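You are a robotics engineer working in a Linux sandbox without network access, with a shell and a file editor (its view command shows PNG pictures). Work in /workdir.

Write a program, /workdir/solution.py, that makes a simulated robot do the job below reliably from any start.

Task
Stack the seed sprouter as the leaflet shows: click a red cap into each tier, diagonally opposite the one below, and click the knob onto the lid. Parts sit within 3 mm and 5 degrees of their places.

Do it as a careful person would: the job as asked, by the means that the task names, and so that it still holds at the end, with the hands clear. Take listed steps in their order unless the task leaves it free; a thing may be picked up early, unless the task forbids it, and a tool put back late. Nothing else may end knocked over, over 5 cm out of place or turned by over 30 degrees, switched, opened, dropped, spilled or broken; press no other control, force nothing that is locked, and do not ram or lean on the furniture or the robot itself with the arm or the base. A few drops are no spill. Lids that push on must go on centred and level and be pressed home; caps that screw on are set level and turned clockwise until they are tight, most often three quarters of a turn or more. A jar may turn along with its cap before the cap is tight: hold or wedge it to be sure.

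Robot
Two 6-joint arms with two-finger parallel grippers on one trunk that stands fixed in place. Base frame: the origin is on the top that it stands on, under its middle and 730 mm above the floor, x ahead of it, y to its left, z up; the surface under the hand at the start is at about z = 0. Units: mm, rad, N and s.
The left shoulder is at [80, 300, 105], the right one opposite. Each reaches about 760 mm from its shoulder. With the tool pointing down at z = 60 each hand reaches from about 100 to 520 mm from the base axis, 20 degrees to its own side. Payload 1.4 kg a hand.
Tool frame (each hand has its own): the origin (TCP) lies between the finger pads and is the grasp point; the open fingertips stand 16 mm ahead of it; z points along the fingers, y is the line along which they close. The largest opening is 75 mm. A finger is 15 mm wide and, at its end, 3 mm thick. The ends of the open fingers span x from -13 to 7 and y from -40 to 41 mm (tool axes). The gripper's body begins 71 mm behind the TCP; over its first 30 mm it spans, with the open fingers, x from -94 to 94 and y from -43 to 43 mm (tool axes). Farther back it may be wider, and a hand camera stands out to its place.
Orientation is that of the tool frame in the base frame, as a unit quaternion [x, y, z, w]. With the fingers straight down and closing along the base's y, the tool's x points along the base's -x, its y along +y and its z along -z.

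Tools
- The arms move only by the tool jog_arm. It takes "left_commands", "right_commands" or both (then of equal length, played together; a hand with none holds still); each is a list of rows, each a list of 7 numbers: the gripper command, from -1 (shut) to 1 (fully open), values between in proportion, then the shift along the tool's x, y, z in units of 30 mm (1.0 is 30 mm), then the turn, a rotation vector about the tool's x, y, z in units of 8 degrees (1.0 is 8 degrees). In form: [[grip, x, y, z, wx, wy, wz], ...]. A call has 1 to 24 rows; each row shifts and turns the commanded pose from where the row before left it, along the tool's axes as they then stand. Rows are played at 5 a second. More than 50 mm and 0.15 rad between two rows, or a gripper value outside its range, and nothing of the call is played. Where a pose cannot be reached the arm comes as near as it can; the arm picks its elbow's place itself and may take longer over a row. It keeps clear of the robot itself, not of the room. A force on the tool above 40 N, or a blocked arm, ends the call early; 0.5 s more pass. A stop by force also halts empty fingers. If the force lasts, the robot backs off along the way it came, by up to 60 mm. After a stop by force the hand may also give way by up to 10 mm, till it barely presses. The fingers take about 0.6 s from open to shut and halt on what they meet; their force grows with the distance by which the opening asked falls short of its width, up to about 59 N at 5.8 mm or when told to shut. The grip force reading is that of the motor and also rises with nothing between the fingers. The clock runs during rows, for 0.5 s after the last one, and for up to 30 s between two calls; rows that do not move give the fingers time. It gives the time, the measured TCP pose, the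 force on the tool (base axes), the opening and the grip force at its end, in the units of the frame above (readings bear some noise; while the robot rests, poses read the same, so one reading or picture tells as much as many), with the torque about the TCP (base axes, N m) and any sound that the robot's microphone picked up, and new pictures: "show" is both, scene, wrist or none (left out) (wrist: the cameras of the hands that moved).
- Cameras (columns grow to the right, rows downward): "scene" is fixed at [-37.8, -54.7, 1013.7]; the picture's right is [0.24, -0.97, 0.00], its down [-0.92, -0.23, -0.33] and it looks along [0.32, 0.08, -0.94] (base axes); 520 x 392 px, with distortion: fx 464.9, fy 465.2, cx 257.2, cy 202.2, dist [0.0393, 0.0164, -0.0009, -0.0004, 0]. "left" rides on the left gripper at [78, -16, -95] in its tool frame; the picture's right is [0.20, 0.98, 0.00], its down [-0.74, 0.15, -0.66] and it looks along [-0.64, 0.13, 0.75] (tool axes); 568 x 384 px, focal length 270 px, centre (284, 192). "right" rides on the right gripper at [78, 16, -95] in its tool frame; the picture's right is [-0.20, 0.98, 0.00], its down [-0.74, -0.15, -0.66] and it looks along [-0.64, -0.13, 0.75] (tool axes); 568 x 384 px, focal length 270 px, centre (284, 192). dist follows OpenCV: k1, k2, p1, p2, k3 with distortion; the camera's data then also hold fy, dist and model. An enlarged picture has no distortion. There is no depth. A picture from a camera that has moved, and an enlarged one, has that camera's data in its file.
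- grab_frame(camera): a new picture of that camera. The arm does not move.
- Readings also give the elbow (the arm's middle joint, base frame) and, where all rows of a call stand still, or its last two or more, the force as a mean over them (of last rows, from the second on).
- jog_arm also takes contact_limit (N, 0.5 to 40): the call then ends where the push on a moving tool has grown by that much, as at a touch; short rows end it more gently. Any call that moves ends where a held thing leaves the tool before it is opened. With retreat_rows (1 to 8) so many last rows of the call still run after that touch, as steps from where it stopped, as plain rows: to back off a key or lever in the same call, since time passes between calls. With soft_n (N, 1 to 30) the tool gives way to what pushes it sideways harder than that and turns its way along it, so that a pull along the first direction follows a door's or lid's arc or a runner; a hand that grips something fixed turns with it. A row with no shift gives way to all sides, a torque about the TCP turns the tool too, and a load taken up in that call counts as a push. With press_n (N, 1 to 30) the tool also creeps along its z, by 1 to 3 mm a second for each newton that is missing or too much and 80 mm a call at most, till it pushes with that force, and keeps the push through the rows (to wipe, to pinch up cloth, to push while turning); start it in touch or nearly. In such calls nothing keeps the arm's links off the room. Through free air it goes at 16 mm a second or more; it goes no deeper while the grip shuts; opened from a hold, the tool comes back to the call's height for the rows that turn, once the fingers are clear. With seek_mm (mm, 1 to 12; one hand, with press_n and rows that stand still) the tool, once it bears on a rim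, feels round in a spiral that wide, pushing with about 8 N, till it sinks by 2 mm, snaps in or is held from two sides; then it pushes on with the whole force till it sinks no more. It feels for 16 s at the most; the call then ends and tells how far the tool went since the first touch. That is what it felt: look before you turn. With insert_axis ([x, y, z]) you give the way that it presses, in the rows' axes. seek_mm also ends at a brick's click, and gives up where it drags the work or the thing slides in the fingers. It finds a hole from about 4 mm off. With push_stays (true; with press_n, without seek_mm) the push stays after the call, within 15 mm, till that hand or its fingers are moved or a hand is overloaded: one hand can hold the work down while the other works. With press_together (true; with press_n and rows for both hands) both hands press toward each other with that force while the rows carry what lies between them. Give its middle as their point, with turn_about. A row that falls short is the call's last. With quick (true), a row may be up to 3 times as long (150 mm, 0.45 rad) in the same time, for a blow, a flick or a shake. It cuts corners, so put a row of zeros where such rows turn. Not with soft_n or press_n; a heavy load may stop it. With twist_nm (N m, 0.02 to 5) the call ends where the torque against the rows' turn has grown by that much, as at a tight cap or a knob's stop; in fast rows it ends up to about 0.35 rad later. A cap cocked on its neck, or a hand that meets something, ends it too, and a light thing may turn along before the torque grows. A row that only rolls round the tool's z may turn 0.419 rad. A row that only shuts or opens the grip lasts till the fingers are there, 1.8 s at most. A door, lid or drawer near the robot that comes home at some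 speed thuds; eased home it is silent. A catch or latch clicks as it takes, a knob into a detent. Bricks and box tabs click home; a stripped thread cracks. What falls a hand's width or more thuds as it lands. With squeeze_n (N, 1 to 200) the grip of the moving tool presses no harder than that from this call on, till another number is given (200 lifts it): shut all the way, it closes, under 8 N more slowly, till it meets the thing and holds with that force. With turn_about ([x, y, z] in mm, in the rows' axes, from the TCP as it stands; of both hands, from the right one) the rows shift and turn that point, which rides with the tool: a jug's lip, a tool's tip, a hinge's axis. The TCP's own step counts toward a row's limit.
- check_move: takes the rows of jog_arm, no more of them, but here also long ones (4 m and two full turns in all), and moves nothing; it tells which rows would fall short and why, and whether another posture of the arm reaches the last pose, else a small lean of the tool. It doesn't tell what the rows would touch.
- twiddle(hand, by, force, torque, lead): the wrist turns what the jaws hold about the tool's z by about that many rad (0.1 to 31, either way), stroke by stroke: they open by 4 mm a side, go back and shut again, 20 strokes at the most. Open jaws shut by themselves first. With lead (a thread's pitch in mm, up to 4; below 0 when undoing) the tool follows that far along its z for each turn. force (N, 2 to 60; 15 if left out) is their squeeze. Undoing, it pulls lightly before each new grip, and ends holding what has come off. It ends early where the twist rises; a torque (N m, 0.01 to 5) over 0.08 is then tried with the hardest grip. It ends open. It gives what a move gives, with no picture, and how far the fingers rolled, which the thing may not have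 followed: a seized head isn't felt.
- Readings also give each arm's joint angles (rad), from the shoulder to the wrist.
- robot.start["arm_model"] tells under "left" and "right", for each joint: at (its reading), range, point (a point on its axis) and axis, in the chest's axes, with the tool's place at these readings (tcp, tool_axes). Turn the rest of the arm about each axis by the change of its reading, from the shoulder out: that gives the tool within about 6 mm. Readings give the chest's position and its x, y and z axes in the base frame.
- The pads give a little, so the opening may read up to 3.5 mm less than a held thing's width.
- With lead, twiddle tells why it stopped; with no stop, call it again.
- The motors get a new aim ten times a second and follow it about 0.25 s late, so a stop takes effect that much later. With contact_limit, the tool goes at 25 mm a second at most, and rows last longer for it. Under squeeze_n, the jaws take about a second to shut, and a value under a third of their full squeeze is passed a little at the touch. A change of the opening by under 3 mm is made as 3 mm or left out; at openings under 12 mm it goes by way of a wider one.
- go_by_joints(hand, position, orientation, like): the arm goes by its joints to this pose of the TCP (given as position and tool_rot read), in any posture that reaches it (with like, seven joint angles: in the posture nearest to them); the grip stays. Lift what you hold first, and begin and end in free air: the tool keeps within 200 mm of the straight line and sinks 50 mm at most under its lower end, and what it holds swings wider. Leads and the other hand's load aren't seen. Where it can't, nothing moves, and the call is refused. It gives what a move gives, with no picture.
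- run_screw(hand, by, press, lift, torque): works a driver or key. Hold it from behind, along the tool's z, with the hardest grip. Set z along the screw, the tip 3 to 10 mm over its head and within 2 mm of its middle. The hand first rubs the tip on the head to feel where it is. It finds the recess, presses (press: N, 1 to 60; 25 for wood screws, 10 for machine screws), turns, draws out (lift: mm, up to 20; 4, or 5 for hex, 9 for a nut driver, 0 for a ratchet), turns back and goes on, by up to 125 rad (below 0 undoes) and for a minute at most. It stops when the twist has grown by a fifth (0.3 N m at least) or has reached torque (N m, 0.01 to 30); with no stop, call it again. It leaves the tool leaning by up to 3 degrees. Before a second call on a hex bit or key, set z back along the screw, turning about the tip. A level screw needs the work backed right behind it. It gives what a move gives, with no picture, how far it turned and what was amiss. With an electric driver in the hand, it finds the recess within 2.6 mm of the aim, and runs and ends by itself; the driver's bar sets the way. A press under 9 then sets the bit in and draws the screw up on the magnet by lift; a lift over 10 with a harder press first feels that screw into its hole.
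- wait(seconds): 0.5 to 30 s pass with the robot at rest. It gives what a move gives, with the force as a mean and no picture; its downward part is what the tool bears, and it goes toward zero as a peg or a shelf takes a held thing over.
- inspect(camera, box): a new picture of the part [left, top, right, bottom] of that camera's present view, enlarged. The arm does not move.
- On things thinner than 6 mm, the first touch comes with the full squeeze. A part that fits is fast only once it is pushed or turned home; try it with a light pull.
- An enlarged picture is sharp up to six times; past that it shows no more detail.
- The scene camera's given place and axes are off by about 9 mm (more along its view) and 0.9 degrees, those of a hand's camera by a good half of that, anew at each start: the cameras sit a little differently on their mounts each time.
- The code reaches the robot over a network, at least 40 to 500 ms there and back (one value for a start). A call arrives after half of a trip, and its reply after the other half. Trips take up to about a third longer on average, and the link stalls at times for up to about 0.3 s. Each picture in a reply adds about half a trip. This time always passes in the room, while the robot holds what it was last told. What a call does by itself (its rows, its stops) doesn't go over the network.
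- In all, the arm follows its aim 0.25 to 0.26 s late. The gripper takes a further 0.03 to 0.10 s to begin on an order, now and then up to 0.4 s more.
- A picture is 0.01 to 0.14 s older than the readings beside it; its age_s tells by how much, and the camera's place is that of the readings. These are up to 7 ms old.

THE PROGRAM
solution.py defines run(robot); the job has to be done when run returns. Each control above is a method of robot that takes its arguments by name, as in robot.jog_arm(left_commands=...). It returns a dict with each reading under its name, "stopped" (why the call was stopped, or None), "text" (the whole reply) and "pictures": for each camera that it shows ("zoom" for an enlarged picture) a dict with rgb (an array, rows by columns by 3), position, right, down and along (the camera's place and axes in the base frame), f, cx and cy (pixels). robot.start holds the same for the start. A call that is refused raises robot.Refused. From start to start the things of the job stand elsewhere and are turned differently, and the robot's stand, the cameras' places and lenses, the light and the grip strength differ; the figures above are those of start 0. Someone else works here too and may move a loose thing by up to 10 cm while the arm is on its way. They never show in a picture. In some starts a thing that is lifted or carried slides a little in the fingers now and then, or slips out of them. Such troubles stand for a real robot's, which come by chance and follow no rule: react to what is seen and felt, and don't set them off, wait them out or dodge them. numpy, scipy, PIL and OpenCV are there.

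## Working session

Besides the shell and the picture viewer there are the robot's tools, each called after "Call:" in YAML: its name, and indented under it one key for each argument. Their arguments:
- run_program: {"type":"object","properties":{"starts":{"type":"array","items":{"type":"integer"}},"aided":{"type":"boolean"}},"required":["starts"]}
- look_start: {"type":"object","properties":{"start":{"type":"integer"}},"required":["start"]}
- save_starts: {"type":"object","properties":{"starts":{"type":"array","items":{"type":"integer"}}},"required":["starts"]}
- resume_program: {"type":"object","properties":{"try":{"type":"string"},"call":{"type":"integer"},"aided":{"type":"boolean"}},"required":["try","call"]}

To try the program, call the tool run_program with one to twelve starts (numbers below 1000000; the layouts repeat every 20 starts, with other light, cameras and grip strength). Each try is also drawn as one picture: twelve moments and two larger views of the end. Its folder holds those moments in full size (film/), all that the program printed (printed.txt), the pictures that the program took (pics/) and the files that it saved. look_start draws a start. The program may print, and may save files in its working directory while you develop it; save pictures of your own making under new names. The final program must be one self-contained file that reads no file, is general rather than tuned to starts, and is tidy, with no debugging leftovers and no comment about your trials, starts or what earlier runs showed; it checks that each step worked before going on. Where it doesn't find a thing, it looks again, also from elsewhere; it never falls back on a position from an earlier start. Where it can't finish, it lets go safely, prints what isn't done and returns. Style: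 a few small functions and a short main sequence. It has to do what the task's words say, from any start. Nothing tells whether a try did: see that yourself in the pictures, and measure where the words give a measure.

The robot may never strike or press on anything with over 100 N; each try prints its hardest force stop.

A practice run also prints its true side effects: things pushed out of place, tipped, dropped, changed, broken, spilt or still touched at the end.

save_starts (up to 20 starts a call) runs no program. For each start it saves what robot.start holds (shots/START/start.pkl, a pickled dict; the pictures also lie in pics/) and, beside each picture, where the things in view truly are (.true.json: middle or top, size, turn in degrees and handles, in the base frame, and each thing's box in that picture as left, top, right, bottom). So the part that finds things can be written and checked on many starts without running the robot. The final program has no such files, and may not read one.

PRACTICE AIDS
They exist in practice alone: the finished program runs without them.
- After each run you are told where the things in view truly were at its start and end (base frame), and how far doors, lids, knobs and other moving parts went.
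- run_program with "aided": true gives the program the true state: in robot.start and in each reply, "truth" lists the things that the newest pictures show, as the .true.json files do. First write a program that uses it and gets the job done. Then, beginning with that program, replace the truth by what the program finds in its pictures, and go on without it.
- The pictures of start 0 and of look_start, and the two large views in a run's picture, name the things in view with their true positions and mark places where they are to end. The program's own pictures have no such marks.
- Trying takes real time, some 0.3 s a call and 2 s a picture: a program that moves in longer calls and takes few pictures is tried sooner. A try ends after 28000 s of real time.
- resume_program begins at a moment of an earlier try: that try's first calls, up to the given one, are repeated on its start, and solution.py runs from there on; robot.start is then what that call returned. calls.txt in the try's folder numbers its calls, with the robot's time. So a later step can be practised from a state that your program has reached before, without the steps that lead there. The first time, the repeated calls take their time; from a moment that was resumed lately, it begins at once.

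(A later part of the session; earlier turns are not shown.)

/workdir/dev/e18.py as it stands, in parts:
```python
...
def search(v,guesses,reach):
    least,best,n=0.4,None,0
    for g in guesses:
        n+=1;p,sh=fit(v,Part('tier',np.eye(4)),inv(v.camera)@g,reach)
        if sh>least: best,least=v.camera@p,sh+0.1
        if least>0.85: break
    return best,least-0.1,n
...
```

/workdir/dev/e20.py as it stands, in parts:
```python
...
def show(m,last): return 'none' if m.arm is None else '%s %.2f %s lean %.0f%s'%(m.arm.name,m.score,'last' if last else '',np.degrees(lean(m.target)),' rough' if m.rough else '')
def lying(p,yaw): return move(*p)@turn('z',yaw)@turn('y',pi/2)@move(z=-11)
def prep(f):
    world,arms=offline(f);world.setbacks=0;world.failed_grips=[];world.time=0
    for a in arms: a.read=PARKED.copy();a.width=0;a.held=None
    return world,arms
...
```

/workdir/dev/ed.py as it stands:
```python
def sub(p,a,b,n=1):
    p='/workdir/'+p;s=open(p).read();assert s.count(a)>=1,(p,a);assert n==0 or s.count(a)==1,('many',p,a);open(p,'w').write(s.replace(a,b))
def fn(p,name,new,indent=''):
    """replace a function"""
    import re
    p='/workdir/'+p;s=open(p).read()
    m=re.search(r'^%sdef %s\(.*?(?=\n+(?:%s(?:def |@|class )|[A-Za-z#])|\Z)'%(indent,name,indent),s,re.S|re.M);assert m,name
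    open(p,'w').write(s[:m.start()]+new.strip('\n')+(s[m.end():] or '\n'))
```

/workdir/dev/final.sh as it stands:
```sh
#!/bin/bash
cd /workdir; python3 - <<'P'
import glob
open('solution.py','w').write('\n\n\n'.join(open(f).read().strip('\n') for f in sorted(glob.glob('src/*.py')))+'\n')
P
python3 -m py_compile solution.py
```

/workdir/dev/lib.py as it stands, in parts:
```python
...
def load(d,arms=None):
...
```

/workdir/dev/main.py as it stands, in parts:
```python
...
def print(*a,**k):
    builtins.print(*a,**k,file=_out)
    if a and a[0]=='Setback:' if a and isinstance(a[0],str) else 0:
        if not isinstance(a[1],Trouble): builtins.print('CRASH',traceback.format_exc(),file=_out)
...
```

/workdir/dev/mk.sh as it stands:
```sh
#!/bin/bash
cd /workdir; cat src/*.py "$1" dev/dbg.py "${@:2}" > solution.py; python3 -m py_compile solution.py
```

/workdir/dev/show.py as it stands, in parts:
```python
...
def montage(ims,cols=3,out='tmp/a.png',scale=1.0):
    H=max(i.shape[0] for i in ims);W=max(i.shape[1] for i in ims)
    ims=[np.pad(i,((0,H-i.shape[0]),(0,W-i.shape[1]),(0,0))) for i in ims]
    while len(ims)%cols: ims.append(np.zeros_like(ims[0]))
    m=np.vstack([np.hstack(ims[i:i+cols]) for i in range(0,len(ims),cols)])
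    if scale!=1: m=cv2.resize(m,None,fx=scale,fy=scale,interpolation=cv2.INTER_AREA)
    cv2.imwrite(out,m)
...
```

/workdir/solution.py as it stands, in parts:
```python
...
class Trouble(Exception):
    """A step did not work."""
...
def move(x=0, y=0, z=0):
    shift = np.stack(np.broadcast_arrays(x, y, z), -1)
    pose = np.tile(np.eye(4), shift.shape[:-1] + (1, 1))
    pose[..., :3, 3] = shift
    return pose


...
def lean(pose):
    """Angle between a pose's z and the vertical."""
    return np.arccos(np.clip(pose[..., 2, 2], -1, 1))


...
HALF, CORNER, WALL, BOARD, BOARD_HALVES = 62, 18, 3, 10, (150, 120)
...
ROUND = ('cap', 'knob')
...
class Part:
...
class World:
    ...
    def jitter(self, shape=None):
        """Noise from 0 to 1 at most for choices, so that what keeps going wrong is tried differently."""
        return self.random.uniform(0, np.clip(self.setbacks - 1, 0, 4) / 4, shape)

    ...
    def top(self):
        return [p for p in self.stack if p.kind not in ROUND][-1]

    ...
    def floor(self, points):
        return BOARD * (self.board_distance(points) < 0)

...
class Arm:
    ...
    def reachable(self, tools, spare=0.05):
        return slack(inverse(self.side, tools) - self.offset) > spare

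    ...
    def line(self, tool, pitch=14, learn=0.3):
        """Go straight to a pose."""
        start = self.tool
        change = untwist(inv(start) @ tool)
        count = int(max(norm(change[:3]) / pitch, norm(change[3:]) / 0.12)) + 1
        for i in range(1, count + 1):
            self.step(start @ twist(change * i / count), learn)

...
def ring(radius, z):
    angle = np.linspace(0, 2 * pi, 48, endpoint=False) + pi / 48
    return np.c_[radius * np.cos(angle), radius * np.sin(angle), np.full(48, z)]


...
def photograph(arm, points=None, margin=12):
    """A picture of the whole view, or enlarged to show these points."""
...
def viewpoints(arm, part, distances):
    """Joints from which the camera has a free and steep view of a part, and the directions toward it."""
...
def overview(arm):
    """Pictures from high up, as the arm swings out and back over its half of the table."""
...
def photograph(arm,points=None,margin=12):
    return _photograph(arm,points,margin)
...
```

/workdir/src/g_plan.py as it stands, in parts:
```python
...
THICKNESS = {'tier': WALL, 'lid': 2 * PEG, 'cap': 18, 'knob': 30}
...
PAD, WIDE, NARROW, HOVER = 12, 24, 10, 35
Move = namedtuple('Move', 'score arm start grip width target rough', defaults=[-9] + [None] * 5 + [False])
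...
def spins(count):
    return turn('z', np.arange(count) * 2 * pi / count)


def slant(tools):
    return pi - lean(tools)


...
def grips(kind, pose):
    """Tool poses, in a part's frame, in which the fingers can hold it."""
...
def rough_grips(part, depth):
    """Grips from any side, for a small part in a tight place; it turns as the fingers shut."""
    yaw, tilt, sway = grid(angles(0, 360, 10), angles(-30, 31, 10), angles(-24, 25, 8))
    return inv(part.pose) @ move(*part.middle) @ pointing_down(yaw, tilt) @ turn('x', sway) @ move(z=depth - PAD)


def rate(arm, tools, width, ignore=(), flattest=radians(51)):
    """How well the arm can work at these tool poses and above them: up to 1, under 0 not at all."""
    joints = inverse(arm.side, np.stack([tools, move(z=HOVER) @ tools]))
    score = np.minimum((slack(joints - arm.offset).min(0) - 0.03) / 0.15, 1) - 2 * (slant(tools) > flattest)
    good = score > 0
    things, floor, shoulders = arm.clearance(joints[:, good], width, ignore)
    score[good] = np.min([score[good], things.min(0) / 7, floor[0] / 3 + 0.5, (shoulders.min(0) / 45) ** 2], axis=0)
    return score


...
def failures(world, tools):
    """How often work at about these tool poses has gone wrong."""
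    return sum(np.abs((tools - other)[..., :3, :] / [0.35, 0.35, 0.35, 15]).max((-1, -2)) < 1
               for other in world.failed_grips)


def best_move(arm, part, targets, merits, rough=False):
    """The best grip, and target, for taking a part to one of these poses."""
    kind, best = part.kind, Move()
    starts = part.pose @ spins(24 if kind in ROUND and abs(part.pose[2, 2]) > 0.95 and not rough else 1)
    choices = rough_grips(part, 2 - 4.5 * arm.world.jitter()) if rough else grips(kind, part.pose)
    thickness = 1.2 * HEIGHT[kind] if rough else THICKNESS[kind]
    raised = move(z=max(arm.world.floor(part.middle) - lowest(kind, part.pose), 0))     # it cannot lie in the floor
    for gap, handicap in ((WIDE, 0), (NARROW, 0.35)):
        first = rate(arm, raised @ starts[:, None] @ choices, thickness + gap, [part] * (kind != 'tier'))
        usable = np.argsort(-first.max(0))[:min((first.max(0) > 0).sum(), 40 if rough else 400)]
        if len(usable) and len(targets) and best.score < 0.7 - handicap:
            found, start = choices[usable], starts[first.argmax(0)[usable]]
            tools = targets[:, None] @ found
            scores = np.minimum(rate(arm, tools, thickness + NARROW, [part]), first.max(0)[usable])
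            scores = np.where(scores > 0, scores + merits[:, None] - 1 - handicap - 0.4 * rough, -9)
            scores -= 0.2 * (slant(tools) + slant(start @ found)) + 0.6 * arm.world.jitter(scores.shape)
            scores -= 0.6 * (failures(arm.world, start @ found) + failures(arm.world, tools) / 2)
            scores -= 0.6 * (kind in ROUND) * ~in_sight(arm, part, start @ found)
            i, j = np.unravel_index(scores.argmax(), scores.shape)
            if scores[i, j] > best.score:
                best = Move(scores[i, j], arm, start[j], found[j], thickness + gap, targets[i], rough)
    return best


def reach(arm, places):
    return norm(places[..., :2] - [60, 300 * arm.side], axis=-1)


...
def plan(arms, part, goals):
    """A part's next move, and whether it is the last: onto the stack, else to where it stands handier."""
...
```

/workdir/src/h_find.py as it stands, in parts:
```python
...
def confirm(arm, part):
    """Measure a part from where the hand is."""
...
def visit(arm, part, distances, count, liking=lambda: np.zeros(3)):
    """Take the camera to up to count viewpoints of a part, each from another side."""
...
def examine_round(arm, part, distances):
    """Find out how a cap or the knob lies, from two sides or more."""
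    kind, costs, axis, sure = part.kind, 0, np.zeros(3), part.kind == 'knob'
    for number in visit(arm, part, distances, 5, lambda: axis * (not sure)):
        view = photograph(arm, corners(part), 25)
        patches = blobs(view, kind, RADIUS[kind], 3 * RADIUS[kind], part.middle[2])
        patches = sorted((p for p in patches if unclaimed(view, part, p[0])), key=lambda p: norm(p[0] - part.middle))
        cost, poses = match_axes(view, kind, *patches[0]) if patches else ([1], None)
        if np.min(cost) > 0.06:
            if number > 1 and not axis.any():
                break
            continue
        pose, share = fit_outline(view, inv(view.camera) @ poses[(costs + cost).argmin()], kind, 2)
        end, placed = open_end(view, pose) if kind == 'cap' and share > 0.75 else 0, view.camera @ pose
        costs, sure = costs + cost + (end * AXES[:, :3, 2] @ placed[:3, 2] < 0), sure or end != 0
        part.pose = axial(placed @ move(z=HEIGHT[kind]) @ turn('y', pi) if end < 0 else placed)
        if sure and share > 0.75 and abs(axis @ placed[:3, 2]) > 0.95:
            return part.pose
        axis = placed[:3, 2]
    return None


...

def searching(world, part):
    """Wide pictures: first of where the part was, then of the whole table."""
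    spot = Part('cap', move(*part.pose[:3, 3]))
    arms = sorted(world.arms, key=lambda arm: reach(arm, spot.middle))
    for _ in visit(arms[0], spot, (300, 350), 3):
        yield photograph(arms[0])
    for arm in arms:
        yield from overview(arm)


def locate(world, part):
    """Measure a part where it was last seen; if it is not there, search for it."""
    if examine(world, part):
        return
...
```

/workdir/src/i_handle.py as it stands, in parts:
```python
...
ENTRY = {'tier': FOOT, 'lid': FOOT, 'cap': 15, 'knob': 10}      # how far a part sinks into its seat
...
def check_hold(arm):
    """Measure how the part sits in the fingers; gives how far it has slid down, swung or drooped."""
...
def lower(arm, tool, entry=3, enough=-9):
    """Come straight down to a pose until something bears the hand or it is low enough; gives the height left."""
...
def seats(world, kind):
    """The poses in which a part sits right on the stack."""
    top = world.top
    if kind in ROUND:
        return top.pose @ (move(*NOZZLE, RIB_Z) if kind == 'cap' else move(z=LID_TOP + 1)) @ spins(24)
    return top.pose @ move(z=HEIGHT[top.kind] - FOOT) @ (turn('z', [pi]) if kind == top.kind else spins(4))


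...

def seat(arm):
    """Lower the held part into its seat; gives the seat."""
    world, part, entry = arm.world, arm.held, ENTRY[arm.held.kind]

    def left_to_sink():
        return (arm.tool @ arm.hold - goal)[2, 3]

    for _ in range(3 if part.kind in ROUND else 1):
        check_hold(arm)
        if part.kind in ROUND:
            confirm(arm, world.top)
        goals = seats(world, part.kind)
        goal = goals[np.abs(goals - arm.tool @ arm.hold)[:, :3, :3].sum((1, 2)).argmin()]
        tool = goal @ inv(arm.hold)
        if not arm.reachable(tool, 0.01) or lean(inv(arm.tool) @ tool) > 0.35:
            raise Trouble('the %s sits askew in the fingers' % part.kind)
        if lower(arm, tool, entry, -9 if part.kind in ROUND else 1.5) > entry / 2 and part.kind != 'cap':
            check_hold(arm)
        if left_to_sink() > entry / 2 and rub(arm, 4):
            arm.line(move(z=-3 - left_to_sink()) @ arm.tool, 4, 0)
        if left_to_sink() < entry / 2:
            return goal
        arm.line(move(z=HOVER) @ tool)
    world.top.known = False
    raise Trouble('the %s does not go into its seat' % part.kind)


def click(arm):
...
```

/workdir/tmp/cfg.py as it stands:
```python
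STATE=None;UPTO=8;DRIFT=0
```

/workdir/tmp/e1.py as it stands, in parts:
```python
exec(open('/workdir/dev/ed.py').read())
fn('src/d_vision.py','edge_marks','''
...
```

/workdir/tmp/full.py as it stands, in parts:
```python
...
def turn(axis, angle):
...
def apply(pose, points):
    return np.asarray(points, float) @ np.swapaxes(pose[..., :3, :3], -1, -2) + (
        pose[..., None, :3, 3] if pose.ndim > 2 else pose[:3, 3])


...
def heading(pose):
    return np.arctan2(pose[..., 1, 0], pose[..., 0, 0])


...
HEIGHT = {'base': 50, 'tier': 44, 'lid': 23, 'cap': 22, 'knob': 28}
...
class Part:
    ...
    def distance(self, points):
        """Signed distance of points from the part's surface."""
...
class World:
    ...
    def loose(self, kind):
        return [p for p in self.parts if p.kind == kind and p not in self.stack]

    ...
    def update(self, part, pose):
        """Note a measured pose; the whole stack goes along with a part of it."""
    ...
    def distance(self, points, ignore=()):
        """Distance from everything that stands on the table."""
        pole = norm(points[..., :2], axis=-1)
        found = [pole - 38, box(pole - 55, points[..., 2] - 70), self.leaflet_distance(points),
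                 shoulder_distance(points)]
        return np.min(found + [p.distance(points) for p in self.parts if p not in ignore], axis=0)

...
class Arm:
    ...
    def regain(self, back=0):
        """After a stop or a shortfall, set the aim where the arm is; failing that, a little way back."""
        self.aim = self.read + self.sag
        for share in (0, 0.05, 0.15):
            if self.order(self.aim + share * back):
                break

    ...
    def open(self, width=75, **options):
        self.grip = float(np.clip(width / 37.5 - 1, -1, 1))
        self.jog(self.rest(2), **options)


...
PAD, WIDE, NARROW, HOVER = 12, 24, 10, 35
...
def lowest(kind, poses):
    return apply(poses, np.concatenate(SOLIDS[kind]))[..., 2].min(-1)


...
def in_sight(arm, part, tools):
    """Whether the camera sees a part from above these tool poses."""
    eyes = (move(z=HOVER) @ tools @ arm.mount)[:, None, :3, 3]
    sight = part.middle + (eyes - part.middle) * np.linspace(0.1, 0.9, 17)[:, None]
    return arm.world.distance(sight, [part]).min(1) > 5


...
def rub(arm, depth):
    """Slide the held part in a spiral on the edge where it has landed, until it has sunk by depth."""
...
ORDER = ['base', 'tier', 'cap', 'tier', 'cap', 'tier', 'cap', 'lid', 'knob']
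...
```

```bash
cd /workdir; python - <<'P'
import glob,re,numpy as np
for b in('026','028','030','033','038','049'):
    n=0;rub=[];miss=0;err=[];calls=[]
    for f in sorted(glob.glob(f'runs/{b}_*/out.txt')):
        L=[l for l in open(f) if 'REFUSED' not in l];last=False
        for i,l in enumerate(L):
            m=re.search(r'\[(\d+)\] lower (tier|lid) rest ([-\d.]+) \[([^\]]+)\]',l)
            if m and 'check_hold' in L[i-1] and 'Setback' not in L[i-1]:
                n+=1;err.append(np.hypot(*map(float,m.group(4).split())));calls.append(int(m.group(1))-int(re.search(r'\[(\d+)',L[i-1]).group(1)))
                if float(m.group(3))>3.5:
                    miss+=1;r=[x for x in L[i+1:i+3] if '] rub' in x];rub.append((f.split('/')[1][4:],m.group(2),m.group(3),m.group(4),r[0].split()[2] if r else '-'))
    print(b,'seatings',n,'landed on rim',miss,'err',np.percentile(err,[50,90]).round(1),'calls',np.mean(calls).round(1),rub)
P
```

```text
026 seatings 42 landed on rim 9 err [0.6 1.7] calls 12.6 [('start64', 'tier', '7.8', ' 0.1 -0.1', 'False'), ('start64', 'tier', '8.4', '-1.  -0.2', 'False'), ('start64', 'tier', '8.3', '-0.5 -0.1', 'False'), ('start66', 'tier', '6.6', ' 0.5 -0.4', 'False'), ('start66', 'tier', '6.6', ' 0.2 -0. ', 'False'), ('start66', 'tier', '6.1', '-0.5 -0. ', 'False'), ('start68', 'tier', '4.8', ' 3.  -1.4', 'False'), ('start68', 'tier', '4.9', ' 2.4 -3.2', 'False'), ('start68', 'tier', '5.0', ' 2.  -2.5', 'False')]
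028 seatings 41 landed on rim 4 err [0.6 1. ] calls 11.0 [('start79', 'tier', '6.0', ' 1.  -0.1', 'False'), ('start79', 'tier', '5.9', '0.1 0.9', 'False'), ('start79', 'tier', '5.8', ' 0.5 -0.3', 'False'), ('start79', 'tier', '6.0', '1.6 0.1', 'False')]
030 seatings 31 landed on rim 0 err [0.7 1. ] calls 11.0 []
033 seatings 39 landed on rim 1 err [0.4 0.8] calls 10.7 [('start89', 'tier', '4.0', '-0.4 -0.2', '-')]
038 seatings 47 landed on rim 0 err [0.5 1. ] calls 10.7 []
049 seatings 51 landed on rim 4 err [0.5 1. ] calls 12.8 [('start123', 'tier', '6.9', ' 0. -1.', '-'), ('start125', 'tier', '7.4', ' 1.2 -3. ', 'False'), ('start132', 'tier', '6.0', ' 1.8 -0.7', 'False'), ('start132', 'tier', '4.9', '-0.9  0.2', '-')]
```

```bash
cd /workdir; grep -B7 -A6 'lower tier rest 6.9' runs/049_start123/out.txt | cut -c1-200; echo; grep -B7 -A6 'lower tier rest 4.9' runs/049_start132/out.txt | cut -c1-200; echo; awk '$1>=484 && $1<=506' runs/049_start125/calls.txt | tr '\n' ';'; echo; awk '$1>=350 && $1<=368' runs/049_start132/calls.txt | tr '\n' ';'; grep -h -i -E 'foot|chamfer|play|clearance' dev/*.py | head -5
```

```text
  [519] rub True [ 2.3 -2.6 -5.6] ([311.0, -279.0, 104.0], 36.0, 1, [93.0, 116.0]) ([318.0, -240.0, 102.0], -145.0, 0, [80.0, 124.0])
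    snap at 14 F [-0.4 -0.5 11.6] moved [ 0.2 -0.3 -1.7] slack 0.34
state s4.pkl at call 531
===== tier 5
PLAN tier left 0.94 lean 0  w 27 from [470.5 155.2  29.8] to [320.  95.  10.] tilts 0 0
  [536 #97] confirm tier share 0.96 [-2.2 -1.8 -0.8  0.5  0.2 -0.3] w 27.0
  [551 #98] check_hold tier share 0.93 [-0.3  0.  -8.1 -0.4  0.3 -0.6] w 2.7
  [563] lower tier rest 6.9 [ 0. -1.] ([318.0, 95.0, 32.0], -1.0, 0, [10.0, 55.0])
  [570 #99] look tier share 1.02 [1.3 2.  1.  0.7 0.  0.3] w 0.0
  [570 #99] examine tier True [321.4  96.1  31.8] lean 0 yaw -0 ([318.0, 95.0, 32.0], -1.0, 0, [10.0, 54.0])
PLAN tier right 0.86 last  w 27 from [321.4  96.1  31.8] to [ 327.6 -233.1  115.3] tilts 20 20
  [575 #100] confirm tier share 0.83 [-2.   2.4  0.5 -0.6 -0.3 -1. ] w 25.8
  [579 #101] confirm tier share 0.79 [-5.3  7.6  1.   0.   0.2 -0. ] w 25.8
  [589 #102] check_hold tier share 1.01 [ 0.9 -0.6  1.4 -0.3 -0.  -0.5] w 2.7

state s4.pkl at call 674
===== tier 5
PLAN tier left 0.89 last  w 27 from [215.6 261.2  32.5] to [235.4 -15.8 119.4] tilts 16 15
  [680 #103] confirm tier share 0.86 [-2.4 -4.5 -0.6  0.4 -0.3  0.2] w 27.1
  [684 #104] confirm tier share 0.78 [ 2.   2.9 -0.7  0.2 -0.1  0.1] w 27.1
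  [695 #105] check_hold tier share 0.92 [ 0.3  0.2 -0.2 -0.2 -0.2  0. ] w 2.7
  [698 #106] check_hold tier share 0.89 [ 0.1 -0.1 -0.1 -0.  -0.1 -0. ] w 2.7
  [716] lower tier rest 4.9 [-0.9  0.2] ([245.0, -29.0, 140.0], 53.0, 1, [117.0, 163.0])
  [717 #107] check_hold tier share 0.87 [ 0.2 -0.3 -4.2 -0.8  0.2 -0. ] w 2.7
  [723 #108] leave tier share 0.77 [ 0.7 -0.1 -0.7  0.8  0.   0. ] w 14.7
state s5.pkl at call 723
===== cap 6
PLAN cap right 0.22 lean 90  w 42 from [ 150.5 -323.6   10.1] to [ 305. -355.   19.] tilts -23 -22
  [728 #109] confirm cap share 0.88 [ 0.2  1.5  1.7 -0.3  0.3  0. ] w 42.0

484 902.9 s inspect;485 908.6 s jog_arm;486 912.3 s jog_arm;487 912.4 s inspect;488 913.5 s go_by_joints;489 914.4 s go_by_joints;490 915.3 s go_by_joints;491 916.2 s go_by_joints;492 917.1 s go_by_joints;493 917.9 s go_by_joints;494 918.8 s go_by_joints;495 919.6 s go_by_joints;496 920.5 s go_by_joints;497 921.3 s go_by_joints;498 922.2 s go_by_joints;499 923.0 s go_by_joints;500 923.9 s go_by_joints;501 924.8 s go_by_joints;502 925.6 s go_by_joints;503 925.8 s inspect;504 926.8 s go_by_joints;505 927.6 s go_by_joints;506 928.5 s go_by_joints;
350 827.7 s inspect;351 833.9 s jog_arm;352 836.8 s jog_arm;353 837.2 s inspect;354 838.8 s go_by_joints;355 840.0 s go_by_joints;356 841.4 s go_by_joints;357 842.6 s go_by_joints;358 843.8 s go_by_joints;359 844.9 s go_by_joints;360 846.1 s go_by_joints;361 847.3 s go_by_joints;362 848.5 s go_by_joints;363 849.7 s go_by_joints;364 850.9 s go_by_joints;365 852.1 s go_by_joints;366 852.6 s inspect;367 854.1 s go_by_joints;368 855.3 s go_by_joints;    t=min(c,key=lambda t:norm(np.array(near)-t['centre']));return t['centre'],t['yaw'],t['tilt'],t['foot_top_z']
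    print('   DRIFT',label,arm.name,'r %.2f %.2f'%tuple(r/norm(r)),'tool %.1f %.1f %.1f'%tuple((arm.tool@HOLD[0]-tool@HOLD[0])[:3,3]),' '.join('%d:%d,%d/%d'%(x['foot_top_z'][0],*x['centre'][:2],x['tilt']) for x in sorted(t,key=lambda x:x['centre'][2]) if NAMES.get(x['name']) in('base','tier','lid') and norm(x['centre'][:2]-m[:2])<50))
    J=inverse(1,tools);th,fl=a.clearance(J,42);J=J[(th>0)&(th<65)&(fl>0)][:1500];out=[]
    things, floor, shoulders = arm.clearance(joints[:, good], width, ignore)
            th=a.clearance(inverse(a.side,T))[0];T=T[th.argmax()]
```

```bash
cd /workdir; cp -r src tmp/src_bak7; python - <<'P'
exec(open('dev/ed.py').read())
F='src/h_find.py'
sub(F,'''    """Find out how a cap or the knob lies, from two sides or more."""
    kind, costs, axis, sure = part.kind, 0, np.zeros(3), part.kind == 'knob'
''','''    """Find out how a cap or the knob lies, from two sides or more; a cap's ends are guessed if none shows."""
    kind, costs, axis, sure, agreed = part.kind, 0, np.zeros(3), part.kind == 'knob', None
''')
sub(F,'''        if sure and share > 0.75 and abs(axis @ placed[:3, 2]) > 0.95:
            return part.pose
        axis = placed[:3, 2]
    return None
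''','''        if share > 0.75 and abs(axis @ placed[:3, 2]) > 0.95:
            agreed = part.pose
            if sure:
                break
        axis = placed[:3, 2]
    return agreed
''')
fn(F,'searching','''
def searching(world, part):
    """Wide pictures: of where the part was, of what the stack may hide, then of the whole table."""
    arms = sorted(world.arms, key=lambda arm: reach(arm, part.middle))
    beside = [(base.pose @ side @ move(HALF + 25), 1) for base in world.stack[:1] for side in spins(4)]
    for pose, count in [(part.pose, 3)] + beside:
        spot = Part('cap', move(*pose[:3, 3]))
        arm = min(arms, key=lambda arm: reach(arm, spot.middle))
        for _ in visit(arm, spot, (300, 350), count):
            yield photograph(arm)
    for arm in arms:
        yield from overview(arm)
''')
G='src/g_plan.py'
sub(G,'def rate(arm, tools, width, ignore=(), flattest=radians(51)):','def rate(arm, tools, width, ignore=(), flattest=radians(51), graze=0):')
sub(G,'''    score[good] = np.min([score[good], things.min(0) / 7, floor[0] / 3 + 0.5, (shoulders.min(0) / 45) ** 2], axis=0)
''','''    limits = [(things.min(0) + graze) / 7, floor[0] / 3 + 0.5, (shoulders.min(0) / 45) ** 2]
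    score[good] = np.min([score[good], *limits], axis=0)
''')
sub(G,'''    kind, best = part.kind, Move()
''','''    kind, best, daring = part.kind, Move(), rough * arm.world.jitter()
''')
sub(G,"rough_grips(part, 2 - 4.5 * arm.world.jitter())","rough_grips(part, 2 - 4.5 * daring)")
sub(G,'''        first = rate(arm, raised @ starts[:, None] @ choices, thickness + gap, [part] * (kind != 'tier'))
''','''        tools = raised @ starts[:, None] @ choices
        first = rate(arm, tools, thickness + gap, [part] * (kind != 'tier'), graze=5 * daring)
''')
fn('src/i_handle.py','seat','''
def seat(arm):
    """Lower the held part into its seat, and give that. If it misses, a small one is rubbed in, a big one shifted."""
    world, part, entry, small = arm.world, arm.held, ENTRY[arm.held.kind], arm.held.kind in ROUND

    def left_to_sink():
        return (arm.tool @ arm.hold - goal)[2, 3]

    for shift in np.zeros((3, 3)) if small else np.r_[[[0, 0, 0]], ring(3.5, 0)[::8]]:
        check_hold(arm)
        if small:
            confirm(arm, world.top)
        goals = seats(world, part.kind)
        goal = goals[np.abs(goals - arm.tool @ arm.hold)[:, :3, :3].sum((1, 2)).argmin()]
        tool = move(*shift) @ goal @ inv(arm.hold)
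        if not arm.reachable(tool, 0.01) or lean(inv(arm.tool) @ tool) > 0.35:
            raise Trouble('the %s sits askew in the fingers' % part.kind)
        if lower(arm, tool, entry, -9 if small else 1.5) > entry / 2 and part.kind != 'cap':
            check_hold(arm)
        if small and left_to_sink() > entry / 2 and rub(arm, 4):
            arm.line(move(z=-3 - left_to_sink()) @ arm.tool, 4, 0)
        if left_to_sink() < entry / 2:
            return goal
        arm.line(move(z=HOVER if small else entry + 10) @ tool)
    world.top.known = False
    raise Trouble('the %s does not go into its seat' % part.kind)
''')
P
dev/final.sh; awk 'length>120' solution.py
cat > dev/e23.py <<'P'
__name__='x';exec(open('/workdir/dev/e20.py').read())
R=[]
for f in sorted(glob.glob('runs/049_*/s[15].pkl')):
    world,arms=prep(f);base=world.stack[0].pose;row=[]
    for side in spins(4):
        spot=Part('cap',move(*(base@side@move(HALF+25))[:3,3]));arm=min(arms,key=lambda a:reach(a,spot.middle))
        row.append([len(viewpoints(arm,spot,d)[0]) for d in((300,350),(220,260,300))])
    R.append(row)
R=np.array(R);print((R>0).mean((0,1)),np.median(R,(0,1)))
P
python dev/e23.py; grep 'state s' runs/049_start129/out.txt runs/049_start132/out.txt | tr '\n' ' '
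```

```text
[0.9  0.99] [ 36. 146.]
runs/049_start129/out.txt:state sv.pkl at call 134 runs/049_start129/out.txt:state s0.pkl at call 165 runs/049_start129/out.txt:state s1.pkl at call 209 runs/049_start129/out.txt:state s2.pkl at call 336 runs/049_start129/out.txt:state s3.pkl at call 379 runs/049_start129/out.txt:state s4.pkl at call 498 runs/049_start129/out.txt:state s5.pkl at call 545 runs/049_start132/out.txt:state sv.pkl at call 141 runs/049_start132/out.txt:state s0.pkl at call 176 runs/049_start132/out.txt:state s1.pkl at call 216 runs/049_start132/out.txt:state s2.pkl at call 333 runs/049_start132/out.txt:state s3.pkl at call 552 runs/049_start132/out.txt:state s4.pkl at call 674 runs/049_start132/out.txt:state s5.pkl at call 723 runs/049_start132/out.txt:state s6.pkl at call 832 runs/049_start132/out.txt:state s7.pkl at call 931 runs/049_start132/out.txt:state s8.pkl at call 994 
```

```bash
cd /workdir; sed -i 's/visit(arm, spot, (300, 350), count)/visit(arm, spot, (250, 300, 350), count)/' src/h_find.py; python - <<'P'
exec(open('/workdir/dev/lib.py').read())
S=pickle.load(open('runs/049_start129/s5.pkl','rb'))
for i,p in enumerate(S['parts']):
    if p['kind']=='cap' and i not in S['stack']: p.update(pose=move(363.4,-274.2,5),known=False,begun=True)
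S['calls']=596;pickle.dump(S,open('runs/049_start129/drop.pkl','wb'))
P
cat > tmp/hook.py <<'P'

_begin=begin
def begin(robot,state=None):
    r=_begin(robot,state);r[2][1].regain();return r
P
echo "STATE='/workdir/runs/049_start129/drop.pkl';UPTO=8;DRIFT=0" > tmp/cfg.py; dev/mk.sh tmp/cfg.py tmp/hook.py dev/main.py
```

```text
(no output)
```

Call:
resume_program:
  try: "049_start129"
  call: 596
  aided: true

```text
start 129: the program ran to its end; ended at 1769 s after 546 calls; force stops 0; side effects: none; picture: runs/050_start129/film.png
truly, at the start (base frame, mm): sprouter base middle [288.0, -172.0, 25.0], turned -9.0 degrees; sprouting tier middle [255.0, 79.0, 32.0], turned 20.0 degrees; sprouting tier middle [418.0, 225.0, 32.0], turned 175.0 degrees; sprouting tier middle [276.0, -459.0, 32.0], turned -81.0 degrees; sprouter lid middle [422.0, -402.0, 22.0], turned -90.0 degrees; siphon cap middle [199.0, 224.0, 19.0], turned -20.0 degrees; siphon cap middle [308.0, 262.0, 19.0], turned 171.0 degrees; siphon cap middle [174.0, -501.0, 9.0], turned 12.0 degrees; sprouter knob middle [414.0, -535.0, 24.0], turned -57.0 degrees; sprouter tray board middle [342.0, 159.0, 5.0], turned -91.0 degrees; sprouter lid board middle [345.0, -450.0, 5.0], turned -90.0 degrees; leaflet middle [610.0, -150.0, 133.0], turned -90.0 degrees
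truly, at the end (base frame, mm): sprouter base middle [273.0, -168.0, 25.0], turned -8.0 degrees; sprouting tier middle [273.0, -169.0, 102.0], turned -98.0 degrees; sprouting tier middle [273.0, -169.0, 139.0], turned 82.0 degrees; sprouting tier middle [273.0, -169.0, 65.0], turned 82.0 degrees; sprouter lid middle [273.0, -169.0, 166.0], turned -98.0 degrees; siphon cap middle [297.0, -201.0, 95.0], turned -3.0 degrees; siphon cap middle [249.0, -138.0, 132.0], turned -33.0 degrees; sprouter knob middle [273.0, -169.0, 179.0], turned 74.0 degrees; sprouter lid board middle [345.0, -450.0, 5.0], turned -90.0 degrees
truly, parts that move: larder carton left bottom flap turns from 90 (shut) to 0 (open) degrees: 0 at the start, 0 to 0 on the way, 0 at the end; larder carton front bottom flap turns from 90 (shut) to 0 (open) degrees: 0 at the start, 0 to 0 on the way, 0 at the end; larder carton back bottom flap turns from 90 (shut) to 0 (open) degrees: 0 at the start, 0 to 0 on the way, 0 at the end
DONE
```

```bash
cd /workdir; cut -c1-200 $(ls -d runs/*_start129 | tail -1)/out.txt | head -70
```

```text
===== cap 6
  [601 #1] examine cap False [ 363.4 -274.2   16. ] lean 0 yaw 0 ([357.0, -193.0, 9.0], 0.0, 90, [-4.0, 21.0])
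  [615 #8] examine cap True [ 372.8 -188.4    8.8] lean 90 yaw 90 ([357.0, -193.0, 9.0], 0.0, 90, [-4.0, 21.0])
PLAN cap right -1.53 lean 90 rough w 36.4 from [ 372.8 -188.4    8.8] to [ 305. -370.   19.] tilts -20 -20
  [618 #9] confirm cap share 0.00 0.00 0.00 0.00 0.00 0.00 None w 35.9
Setback: the cap is not where it was
  [620 #9] examine cap False [ 372.8 -188.4    8.8] lean 90 yaw 90 ([357.0, -193.0, 9.0], 0.0, 90, [-4.0, 21.0])
  [636 #16] examine cap True [ 371.6 -187.3    1. ] lean 85 yaw -89 ([357.0, -193.0, 9.0], 0.0, 90, [-4.0, 21.0])
PLAN none cap [ 371.6 -187.3    1. ]
Setback: there is no way to grip a cap
  [648 #21] examine cap True [ 372.8 -189.4    6.2] lean 87 yaw -89 ([357.0, -193.0, 9.0], 0.0, 90, [-4.0, 21.0])
PLAN cap right -1.81 lean 90 rough w 50.4 from [ 372.8 -189.4    6.2] to [ 425. -250.    9.] tilts -20 -21
  [652 #22] confirm cap share 0.00 0.00 0.00 0.00 0.00 0.00 None w 50.5
Setback: the cap is not where it was
  [654 #22] examine cap False [ 372.8 -189.4    6.2] lean 87 yaw -89 ([357.0, -193.0, 9.0], 0.0, 90, [-4.0, 21.0])
  [674 #31] examine cap True [ 371.7 -187.1    1.1] lean 85 yaw -89 ([357.0, -193.0, 9.0], 0.0, 90, [-4.0, 21.0])
PLAN cap right -2.42 lean 90 rough w 50.4 from [ 371.7 -187.1    1.1] to [ 305. -370.   19.] tilts -20 -21
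  [677 #32] confirm cap share 0.00 0.00 0.00 0.00 0.00 0.00 None w 50.4
Setback: the cap is not where it was
  [679 #32] examine cap False [ 371.7 -187.1    1.1] lean 85 yaw -89 ([357.0, -193.0, 9.0], 0.0, 90, [-4.0, 21.0])
  [700 #41] examine cap True [ 372.4 -188.3    3.7] lean 87 yaw -89 ([357.0, -193.0, 9.0], 0.0, 90, [-4.0, 21.0])
PLAN cap right -3.30 lean 90 rough w 50.4 from [ 372.4 -188.3    3.7] to [ 305. -370.   19.] tilts -20 -21
  [703 #42] confirm cap share 0.00 0.00 0.00 0.00 0.00 0.00 None w 50.5
Setback: the cap is not where it was
  [705 #42] examine cap False [ 372.4 -188.3    3.7] lean 87 yaw -89 ([357.0, -193.0, 9.0], 0.0, 90, [-4.0, 21.0])
  [726 #51] examine cap True [ 372.6 -189.4    6.5] lean 87 yaw -89 ([357.0, -193.0, 9.0], 0.0, 90, [-4.0, 21.0])
PLAN cap right -1.62 lean 90 rough w 36.4 from [ 372.6 -189.4    6.5] to [ 305. -370.   19.] tilts -20 -22
  [729 #52] confirm cap share 0.00 0.00 0.00 0.00 0.00 0.00 None w 35.9
Setback: the cap is not where it was
  [734 #52] examine cap False [ 372.6 -189.4    6.5] lean 87 yaw -89 ([357.0, -193.0, 9.0], 0.0, 90, [-4.0, 21.0])
  [754 #61] examine cap True [ 372.8 -189.5    6.1] lean 87 yaw -89 ([357.0, -193.0, 9.0], 0.0, 90, [-4.0, 21.0])
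PLAN cap right -3.88 lean 90 rough w 50.4 from [ 372.8 -189.5    6.1] to [ 305. -370.   19.] tilts -20 -20
  [757 #62] confirm cap share 0.00 0.00 0.00 0.00 0.00 0.00 None w 50.4
Setback: the cap is not where it was
  [759 #62] examine cap False [ 372.8 -189.5    6.1] lean 87 yaw -89 ([357.0, -193.0, 9.0], 0.0, 90, [-4.0, 21.0])
  [780 #71] examine cap True [ 372.8 -189.4    6.8] lean 87 yaw -89 ([357.0, -193.0, 9.0], 0.0, 90, [-4.0, 21.0])
PLAN cap right -4.53 lean 90 rough w 50.4 from [ 372.8 -189.4    6.8] to [ 305. -370.   19.] tilts -20 -20
  [784 #72] confirm cap share 0.00 0.00 0.00 0.00 0.00 0.00 None w 50.2
Setback: the cap is not where it was
  [786 #72] examine cap False [ 372.8 -189.4    6.8] lean 87 yaw -89 ([357.0, -193.0, 9.0], 0.0, 90, [-4.0, 21.0])
  [807 #81] examine cap True [ 372.8 -189.3    6.8] lean 88 yaw -89 ([357.0, -193.0, 9.0], 0.0, 90, [-4.0, 21.0])
PLAN cap right -5.82 lean 90 rough w 36.4 from [ 372.8 -189.3    6.8] to [ 305. -370.   19.] tilts -20 -20
  [810 #82] confirm cap share 0.00 0.00 0.00 0.00 0.00 0.00 None w 35.9
Setback: the cap is not where it was
  [812 #82] examine cap False [ 372.8 -189.3    6.8] lean 88 yaw -89 ([357.0, -193.0, 9.0], 0.0, 90, [-4.0, 21.0])
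  [832 #91] examine cap True [ 371.8 -187.2    1. ] lean 85 yaw -89 ([357.0, -193.0, 9.0], 0.0, 90, [-4.0, 21.0])
PLAN cap right -6.00 lean 90 rough w 50.4 from [ 371.8 -187.2    1. ] to [ 440. -115.    9.] tilts -20 -22
  [835 #92] confirm cap share 0.00 0.00 0.00 0.00 0.00 0.00 None w 50.4
Setback: the cap is not where it was
  [837 #92] examine cap False [ 371.8 -187.2    1. ] lean 85 yaw -89 ([357.0, -193.0, 9.0], 0.0, 90, [-4.0, 21.0])
  [857 #101] examine cap True [ 371.7 -187.3    0.3] lean 85 yaw -89 ([357.0, -193.0, 9.0], 0.0, 90, [-4.0, 21.0])
PLAN none cap [ 371.7 -187.3    0.3]
Setback: there is no way to grip a cap
  [869 #106] examine cap True [ 372.8 -189.5    6.5] lean 87 yaw -89 ([357.0, -193.0, 9.0], 0.0, 90, [-4.0, 21.0])
PLAN cap right -1.04 lean 90 rough w 36.4 from [ 372.8 -189.5    6.5] to [410. -25.   9.] tilts -30 -33
  [872 #107] confirm cap share 0.82 [-0.5  1.1  3.9  0.6  3.7  0.3] w 35.9
  [896] lower cap rest -0.3 [-0.3 -0.1] ([384.0, -25.0, 9.0], -109.0, 91, [-4.0, 22.0])
  [909 #109] examine cap True [402.3 -24.2   7. ] lean 90 yaw -17 ([383.0, -25.0, 9.0], -107.0, 90, [-4.0, 22.0])
PLAN cap left 0.81 lean 90  w 42 from [402.3 -24.2   7. ] to [350. 125.  19.] tilts 10 10
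  [913 #110] confirm cap share 1.00 [-2.5  1.   0.3  0.3  0.6 -0. ] w 42.2
  [939] lower cap rest -2.7 [-0.1 -0.8] ([340.0, 134.0, 19.0], -30.0, 90, [6.0, 32.0])
  [951 #112] examine cap True [355.8 139.8  21.7] lean 83 yaw 63 ([340.0, 134.0, 19.0], -31.0, 90, [6.0, 32.0])
PLAN cap left 0.58 lean 5  w 42 from [355.8 139.8  21.7] to [350.    5.    0.8] tilts -31 47
  [957 #113] confirm cap share 0.96 [-2.9 -4.2 -3.5  3.   3.5 -0.1] w 42.0
  [982] lower cap rest 0.2 [ 1.2 -0.3] ([332.0, 8.0, 12.0], -66.0, 8, [-1.0, 25.0])
  [991 #115] examine cap True [349.4   8.1   8.5] lean 7 yaw 169 ([330.0, 9.0, 11.0], -66.0, 0, [0.0, 22.0])
PLAN cap right 0.63 last  w 42 from [349.4   8.1   8.5] to [ 279.2 -137.6  120.4] tilts 26 20
  [997 #116] confirm cap share 1.00 [-4.3  4.3  2.9 -3.6  4.1  0. ] w 42.2
  [1011 #117] check_hold cap share 1.00 [ 0.9 -0.6 -0.1 -0.2  0.7  0.1] w 16.9
  [1012 #118] confirm tier share 0.95 [-10.2   3.4   0.2   0.5  -0.1  -0.1] w 16.9
```

```bash
cd /workdir; cat > dev/e24.py <<'P'
__name__='x';exec(open('/workdir/dev/e20.py').read())
L,_,V=load('runs/050_start129')
montage([lab(V[i].raw,'%d %s'%(i,V[i].tag)) for i in(9,22,107)],3,scale=0.7)
def best(world,arms,cap,daring):
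    c=rough_grips(cap,2-4.5*daring);out=[]
    for a in arms:
        if reach(a,cap.middle)<680:
            t=move(z=max(world.floor(cap.middle)-lowest('cap',cap.pose),0))@cap.pose@c;r=rate(a,t,1.2*22+NARROW,[cap],graze=5*daring);out.append([r.max(),r[in_sight(a,cap,t)].max(initial=-9)])
    return np.max(out,0)
world,arms=prep('runs/049_start129/end.pkl');cap=world.loose('cap')[0];cap.pose=lying([372.7,-188.1,9.3],radians(-89))
print([best(world,arms,cap,d) for d in(0,.25,.5,.75,1)])
rng=np.random.default_rng(1);R={'wall':[],'in':[],'corner':[]}
for f in sorted(glob.glob('runs/049_*/s[135].pkl')):
    world,arms=prep(f);cap=world.loose('cap')[0];base=world.stack[0].pose
    for k in range(4):
      for where in R:
        B=(base if where=='wall' else world.top.pose)@turn('z',k*pi/2)
        p=apply(B,{'wall':[HALF+9.5,rng.uniform(-45,45),9],'in':[HALF-12.5,rng.uniform(-30,30),13],'corner':[HALF-12.5,40,13]}[where])
        cap.pose=lying(p,heading(B)+rng.choice([-1,1])*pi/2)
        R[where].append([best(world,arms,cap,d) for d in(0,.5,1)])
for w,r in R.items(): print(w,(np.array(r)>0).mean(0).T)
P
timeout 570 python dev/e24.py
```

```text
[array([ 0.01, -0.  ]), array([ 0.02, -0.  ]), array([ 0.32, -0.  ]), array([ 0.45, -0.  ]), array([0.43, 0.03])]
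wall [[0.83 0.93 0.99]
 [0.04 0.39 0.93]]
in [[0.99 1.   1.  ]
 [0.99 1.   1.  ]]
corner [[1.   1.   1.  ]
 [0.9  0.99 1.  ]]
```

View /workdir/tmp/a.png

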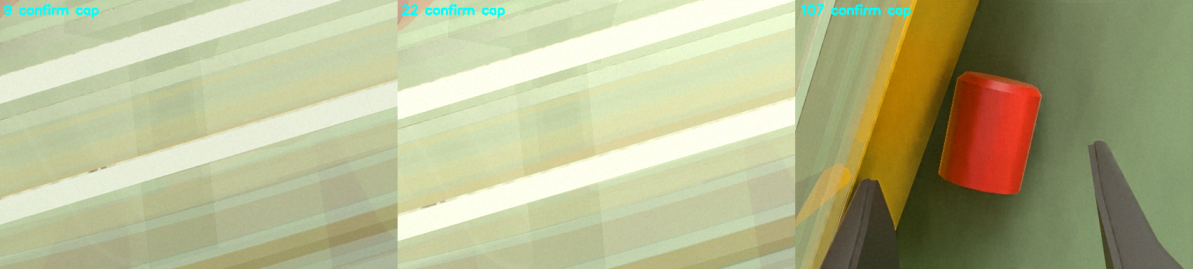

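```bash
cd /workdir; python - <<'P'
exec(open('dev/ed.py').read())
G='src/g_plan.py'
fn(G,'in_sight','''
def hidden(arm, part, tools):
    """Whether something stands between a small part and the camera, above these tool poses."""
    eyes = (move(z=HOVER) @ tools @ arm.mount)[..., None, :3, 3]
    sight = part.middle + (eyes - part.middle) * np.linspace(0.1, 0.9, 17)[:, None]
    return (arm.world.distance(sight.reshape(-1, 3), [part]).reshape(sight.shape[:-1]).min(-1) < 5) & (part.kind in ROUND)
''')
fn(G,'best_move','''
def best_move(arm, part, targets, merits, rough=False):
    """The best grip, and target, for taking a part to one of these poses."""
    kind, world, best = part.kind, arm.world, Move()
    starts = part.pose @ spins(24 if kind in ROUND and abs(part.pose[2, 2]) > 0.95 and not rough else 1)
    choices = rough_grips(part, 2 - 4.5 * world.jitter()) if rough else grips(kind, part.pose)
    thickness, graze = (1.2 * HEIGHT[kind], 1.5 * min(world.setbacks, 4)) if rough else (THICKNESS[kind], 0)
    raised = move(z=max(world.floor(part.middle) - lowest(kind, part.pose), 0))     # it cannot lie in the floor
    taking = raised @ starts[:, None] @ choices
    blind = 1.5 * hidden(arm, part, taking)
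    for gap, handicap in ((WIDE, 0), (NARROW, 0.35)):
        first = rate(arm, taking, thickness + gap, [part] * (kind != 'tier'), graze=graze)
        first = np.where(first > 0, first - blind, -9)
        usable = np.argsort(-first.max(0))[:min((first.max(0) > -9).sum(), 40 if rough else 400)]
        if len(usable) and len(targets) and best.score < 0.7 - handicap:
            found, start = choices[usable], starts[first.argmax(0)[usable]]
            tools = targets[:, None] @ found
            last = rate(arm, tools, thickness + NARROW, [part])
            scores = np.minimum(last, first.max(0)[usable]) + merits[:, None] - 1 - handicap - 0.4 * rough
            scores = np.where(last > 0, scores, -9)
            scores -= 0.2 * (slant(tools) + slant(start @ found)) + 0.6 * world.jitter(scores.shape)
            scores -= 0.6 * (failures(world, start @ found) + failures(world, tools) / 2)
            i, j = np.unravel_index(scores.argmax(), scores.shape)
            if scores[i, j] > best.score:
                best = Move(scores[i, j], arm, start[j], found[j], thickness + gap, targets[i], rough)
    return best
''')
sub(G,'''    return (arm.world.distance(sight.reshape(-1, 3), [part]).reshape(sight.shape[:-1]).min(-1) < 5) & (part.kind in ROUND)''','''    return (arm.world.distance(sight, [part]).min(-1) < 5) & (part.kind in ROUND)''')
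P
cat > dev/e25.py <<'P'
__name__='x';exec(open('/workdir/dev/e20.py').read())
def code(world,arms,cap):
    m,last=plan(arms,cap,seats(world,'cap'))
    return 0 if m.arm is None else 1 if hidden(m.arm,cap,m.start@m.grip) else 2
world,arms=prep('runs/049_start129/end.pkl');cap=world.loose('cap')[0];cap.pose=lying([372.7,-188.1,9.3],radians(-89))
for world.setbacks in range(7): t=time.process_time();print(world.setbacks,code(world,arms,cap),'%.1f s'%(time.process_time()-t))
rng=np.random.default_rng(1);R=[];t0=time.time()
fs=sorted(glob.glob('runs/049_*/s[135].pkl'));rng.shuffle(fs)
for f in fs:
    if time.time()-t0>420: break
    world,arms=prep(f);cap=world.loose('cap')[0];B=world.stack[0].pose@turn('z',rng.integers(4)*pi/2)
    cap.pose=lying(apply(B,[HALF+9.5,rng.uniform(-45,45),9]),heading(B)+rng.choice([-1,1])*pi/2);row=[]
    for world.setbacks in(1,2,3,4,5,6): row.append(code(world,arms,cap))
    R.append(row)
R=np.array(R);print(len(R),'plan',(R>0).mean(0),'in sight',(R==2).mean(0),'ever',(R==2).any(1).mean())
P
timeout 570 python dev/e25.py
```

```text
0 1 1.0 s
1 1 0.9 s
2 1 0.9 s
3 1 0.9 s
4 2 0.9 s
5 2 1.0 s
6 2 0.9 s
30 plan [0.83 0.93 1.   1.   1.   1.  ] in sight [0.07 0.1  0.63 0.9  0.8  0.87] ever 0.9
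```

```bash
cd /workdir; cat > dev/e26.py <<'P'
__name__='x';exec(open('/workdir/dev/e20.py').read())
OLD=dict(globals());exec(open('/workdir/tmp/src_bak7/g_plan.py').read(),OLD)
n=d=0;t0=time.time()
for f in sorted(glob.glob('runs/049_*/s[0-7].pkl')):
    if time.time()-t0>500: break
    world,arms=prep(f);kind=ORDER[len(world.stack)]
    for p in world.loose(kind)[:2]:
        if not p.known: continue
        a,b=OLD['plan'](arms,p,seats(world,kind)),plan(arms,p,seats(world,kind));n+=1
        if show(*a)!=show(*b): d+=1;print(f[9:],kind,show(*a),'->',show(*b),flush=True)
print(n,d)
P
timeout 570 python dev/e26.py
cat > tmp/hook.py <<'P'

_seats=seats
def seats(world,kind):
    return move(3.5,-3.5)@_seats(world,kind) if sys._getframe(1).f_code.co_name=='seat' and kind in('tier','lid') else _seats(world,kind)
P
echo "STATE='/workdir/runs/049_start131/s2.pkl';UPTO=8;DRIFT=0" > tmp/cfg.py; dev/mk.sh tmp/cfg.py tmp/hook.py dev/main.py; grep 'state s2' runs/049_start131/out.txt
```

```text
start123/s1.pkl cap left -1.23  lean 90 rough -> left -2.13  lean 90 rough
141 1
state s2.pkl at call 356
```

Call:
resume_program:
  try: "049_start131"
  call: 356
  aided: true

```text
start 131: the program ran to its end; ended at 1493 s after 458 calls; force stops 0; side effects: none; picture: runs/051_start131/film.png
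truly, at the start (base frame, mm): sprouter base middle [270.0, -176.0, 25.0], turned -41.0 degrees; sprouting tier middle [168.0, 52.0, 32.0], turned -90.0 degrees; sprouting tier middle [374.0, 94.0, 32.0], turned -180.0 degrees; sprouting tier middle [168.0, -452.0, 32.0], turned -90.0 degrees; sprouter lid middle [336.0, -505.0, 22.0], turned -85.0 degrees; siphon cap middle [114.0, 164.0, 19.0], turned -136.0 degrees; siphon cap middle [310.0, 0.0, 19.0], turned 113.0 degrees; siphon cap middle [133.0, -601.0, 19.0], turned 139.0 degrees; sprouter knob middle [220.0, -632.0, 14.0], turned 114.0 degrees; leaflet middle [510.0, -200.0, 133.0], turned -90.0 degrees; sprouter tray board middle [245.0, 100.0, 5.0], turned -90.0 degrees; sprouter lid board middle [245.0, -500.0, 5.0], turned -90.0 degrees
truly, at the end (base frame, mm): sprouter base middle [271.0, -175.0, 25.0], turned -42.0 degrees; sprouting tier middle [271.0, -175.0, 65.0], turned 48.0 degrees; sprouting tier middle [271.0, -175.0, 102.0], turned -132.0 degrees; sprouting tier middle [271.0, -176.0, 139.0], turned 48.0 degrees; sprouter lid middle [271.0, -175.0, 166.0], turned -42.0 degrees; sprouter knob middle [271.0, -175.0, 179.0], turned 145.0 degrees; sprouter lid board middle [245.0, -500.0, 5.0], turned -90.0 degrees
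DONE
```

```bash
cd /workdir; grep -E '=====|lower (tier|lid)|Setback|leave|END|DONE|says' $(ls -d runs/*_start131 | tail -1)/out.txt | cut -c1-200 | head -60
```

```text
===== tier 3
  [391] lower tier rest 6.3 [0.6 0.9] ([269.0, -175.0, 65.0], 50.0, 0, [43.0, 87.0])
  [401] lower tier rest 6.5 [0.8 0.1] ([276.0, -177.0, 108.0], -130.0, 1, [86.0, 131.0])
  [410] lower tier rest 6.5 [-0.1  0.5] ([269.0, -174.0, 65.0], 49.0, 0, [43.0, 87.0])
  [419] lower tier rest 1.2 [-0.8  0. ] ([269.0, -175.0, 65.0], 50.0, 0, [43.0, 87.0])
  [425 #10] leave tier share 0.84 [ 0.   0.7 -1.5 -0.7  0.1 -0. ] w 14.6
===== cap 4
===== tier 5
  [554] lower tier rest 3.0 [ 1.2 -0.2] ([269.0, -176.0, 102.0], -131.0, 0, [80.0, 124.0])
  [569] lower tier rest 3.3 [ 0.5 -0.8] ([270.0, -175.0, 102.0], -132.0, 0, [80.0, 124.0])
  [580] lower tier rest 1.3 [-0.  -0.6] ([272.0, -176.0, 102.0], -132.0, 0, [80.0, 124.0])
  [586 #23] leave tier share 1.01 [-2.5  0.4 -1.3  1.2  0.5 -1.3] w 14.8
===== cap 6
===== lid 7
  [701] lower lid rest 5.7 [-0.6  0.3] ([273.0, -180.0, 172.0], -42.0, 1, [159.0, 185.0])
  [712] lower lid rest 5.7 [-0.5 -0.1] ([277.0, -180.0, 172.0], -42.0, 2, [158.0, 186.0])
  [725] lower lid rest 5.6 [ 0.4 -0.1] ([276.0, -177.0, 172.0], -42.0, 1, [159.0, 186.0])
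  [741] lower lid rest 0.4 [-0. -0.] ([272.0, -177.0, 167.0], -42.0, 1, [154.0, 180.0])
  [747 #39] leave lid share 0.94 [-1.3  0.6 -1.2  1.4  0.5  0.2] w 23.0
===== knob 8
DONE calls 813 cpu 15
END b(0,0,25;0/0) t(0,0,65;90/0) t(0,0,102;270/0) t(0,-1,139;90/0) l(0,0,166;0/0) k(0,0,179;187/0)
```

```bash
cd /workdir; dev/final.sh; awk 'length>120' solution.py; wc -l solution.py; python -m pyflakes solution.py 2>&1 | head; grep -n -i -E 'truth|open\(.*\.(pkl|txt|json)|pickle|debug|trial|start [0-9]|earlier run|in_sight' solution.py; cp solution.py tmp/final_052.py; ls runs | grep -E 'start1(3[4-9]|4[0-9]|5[0-9])$'; diff tmp/final_044.py solution.py | grep -c '^[<>]'
```

```text
1727 solution.py
python3.13: No module named pyflakes
121
```

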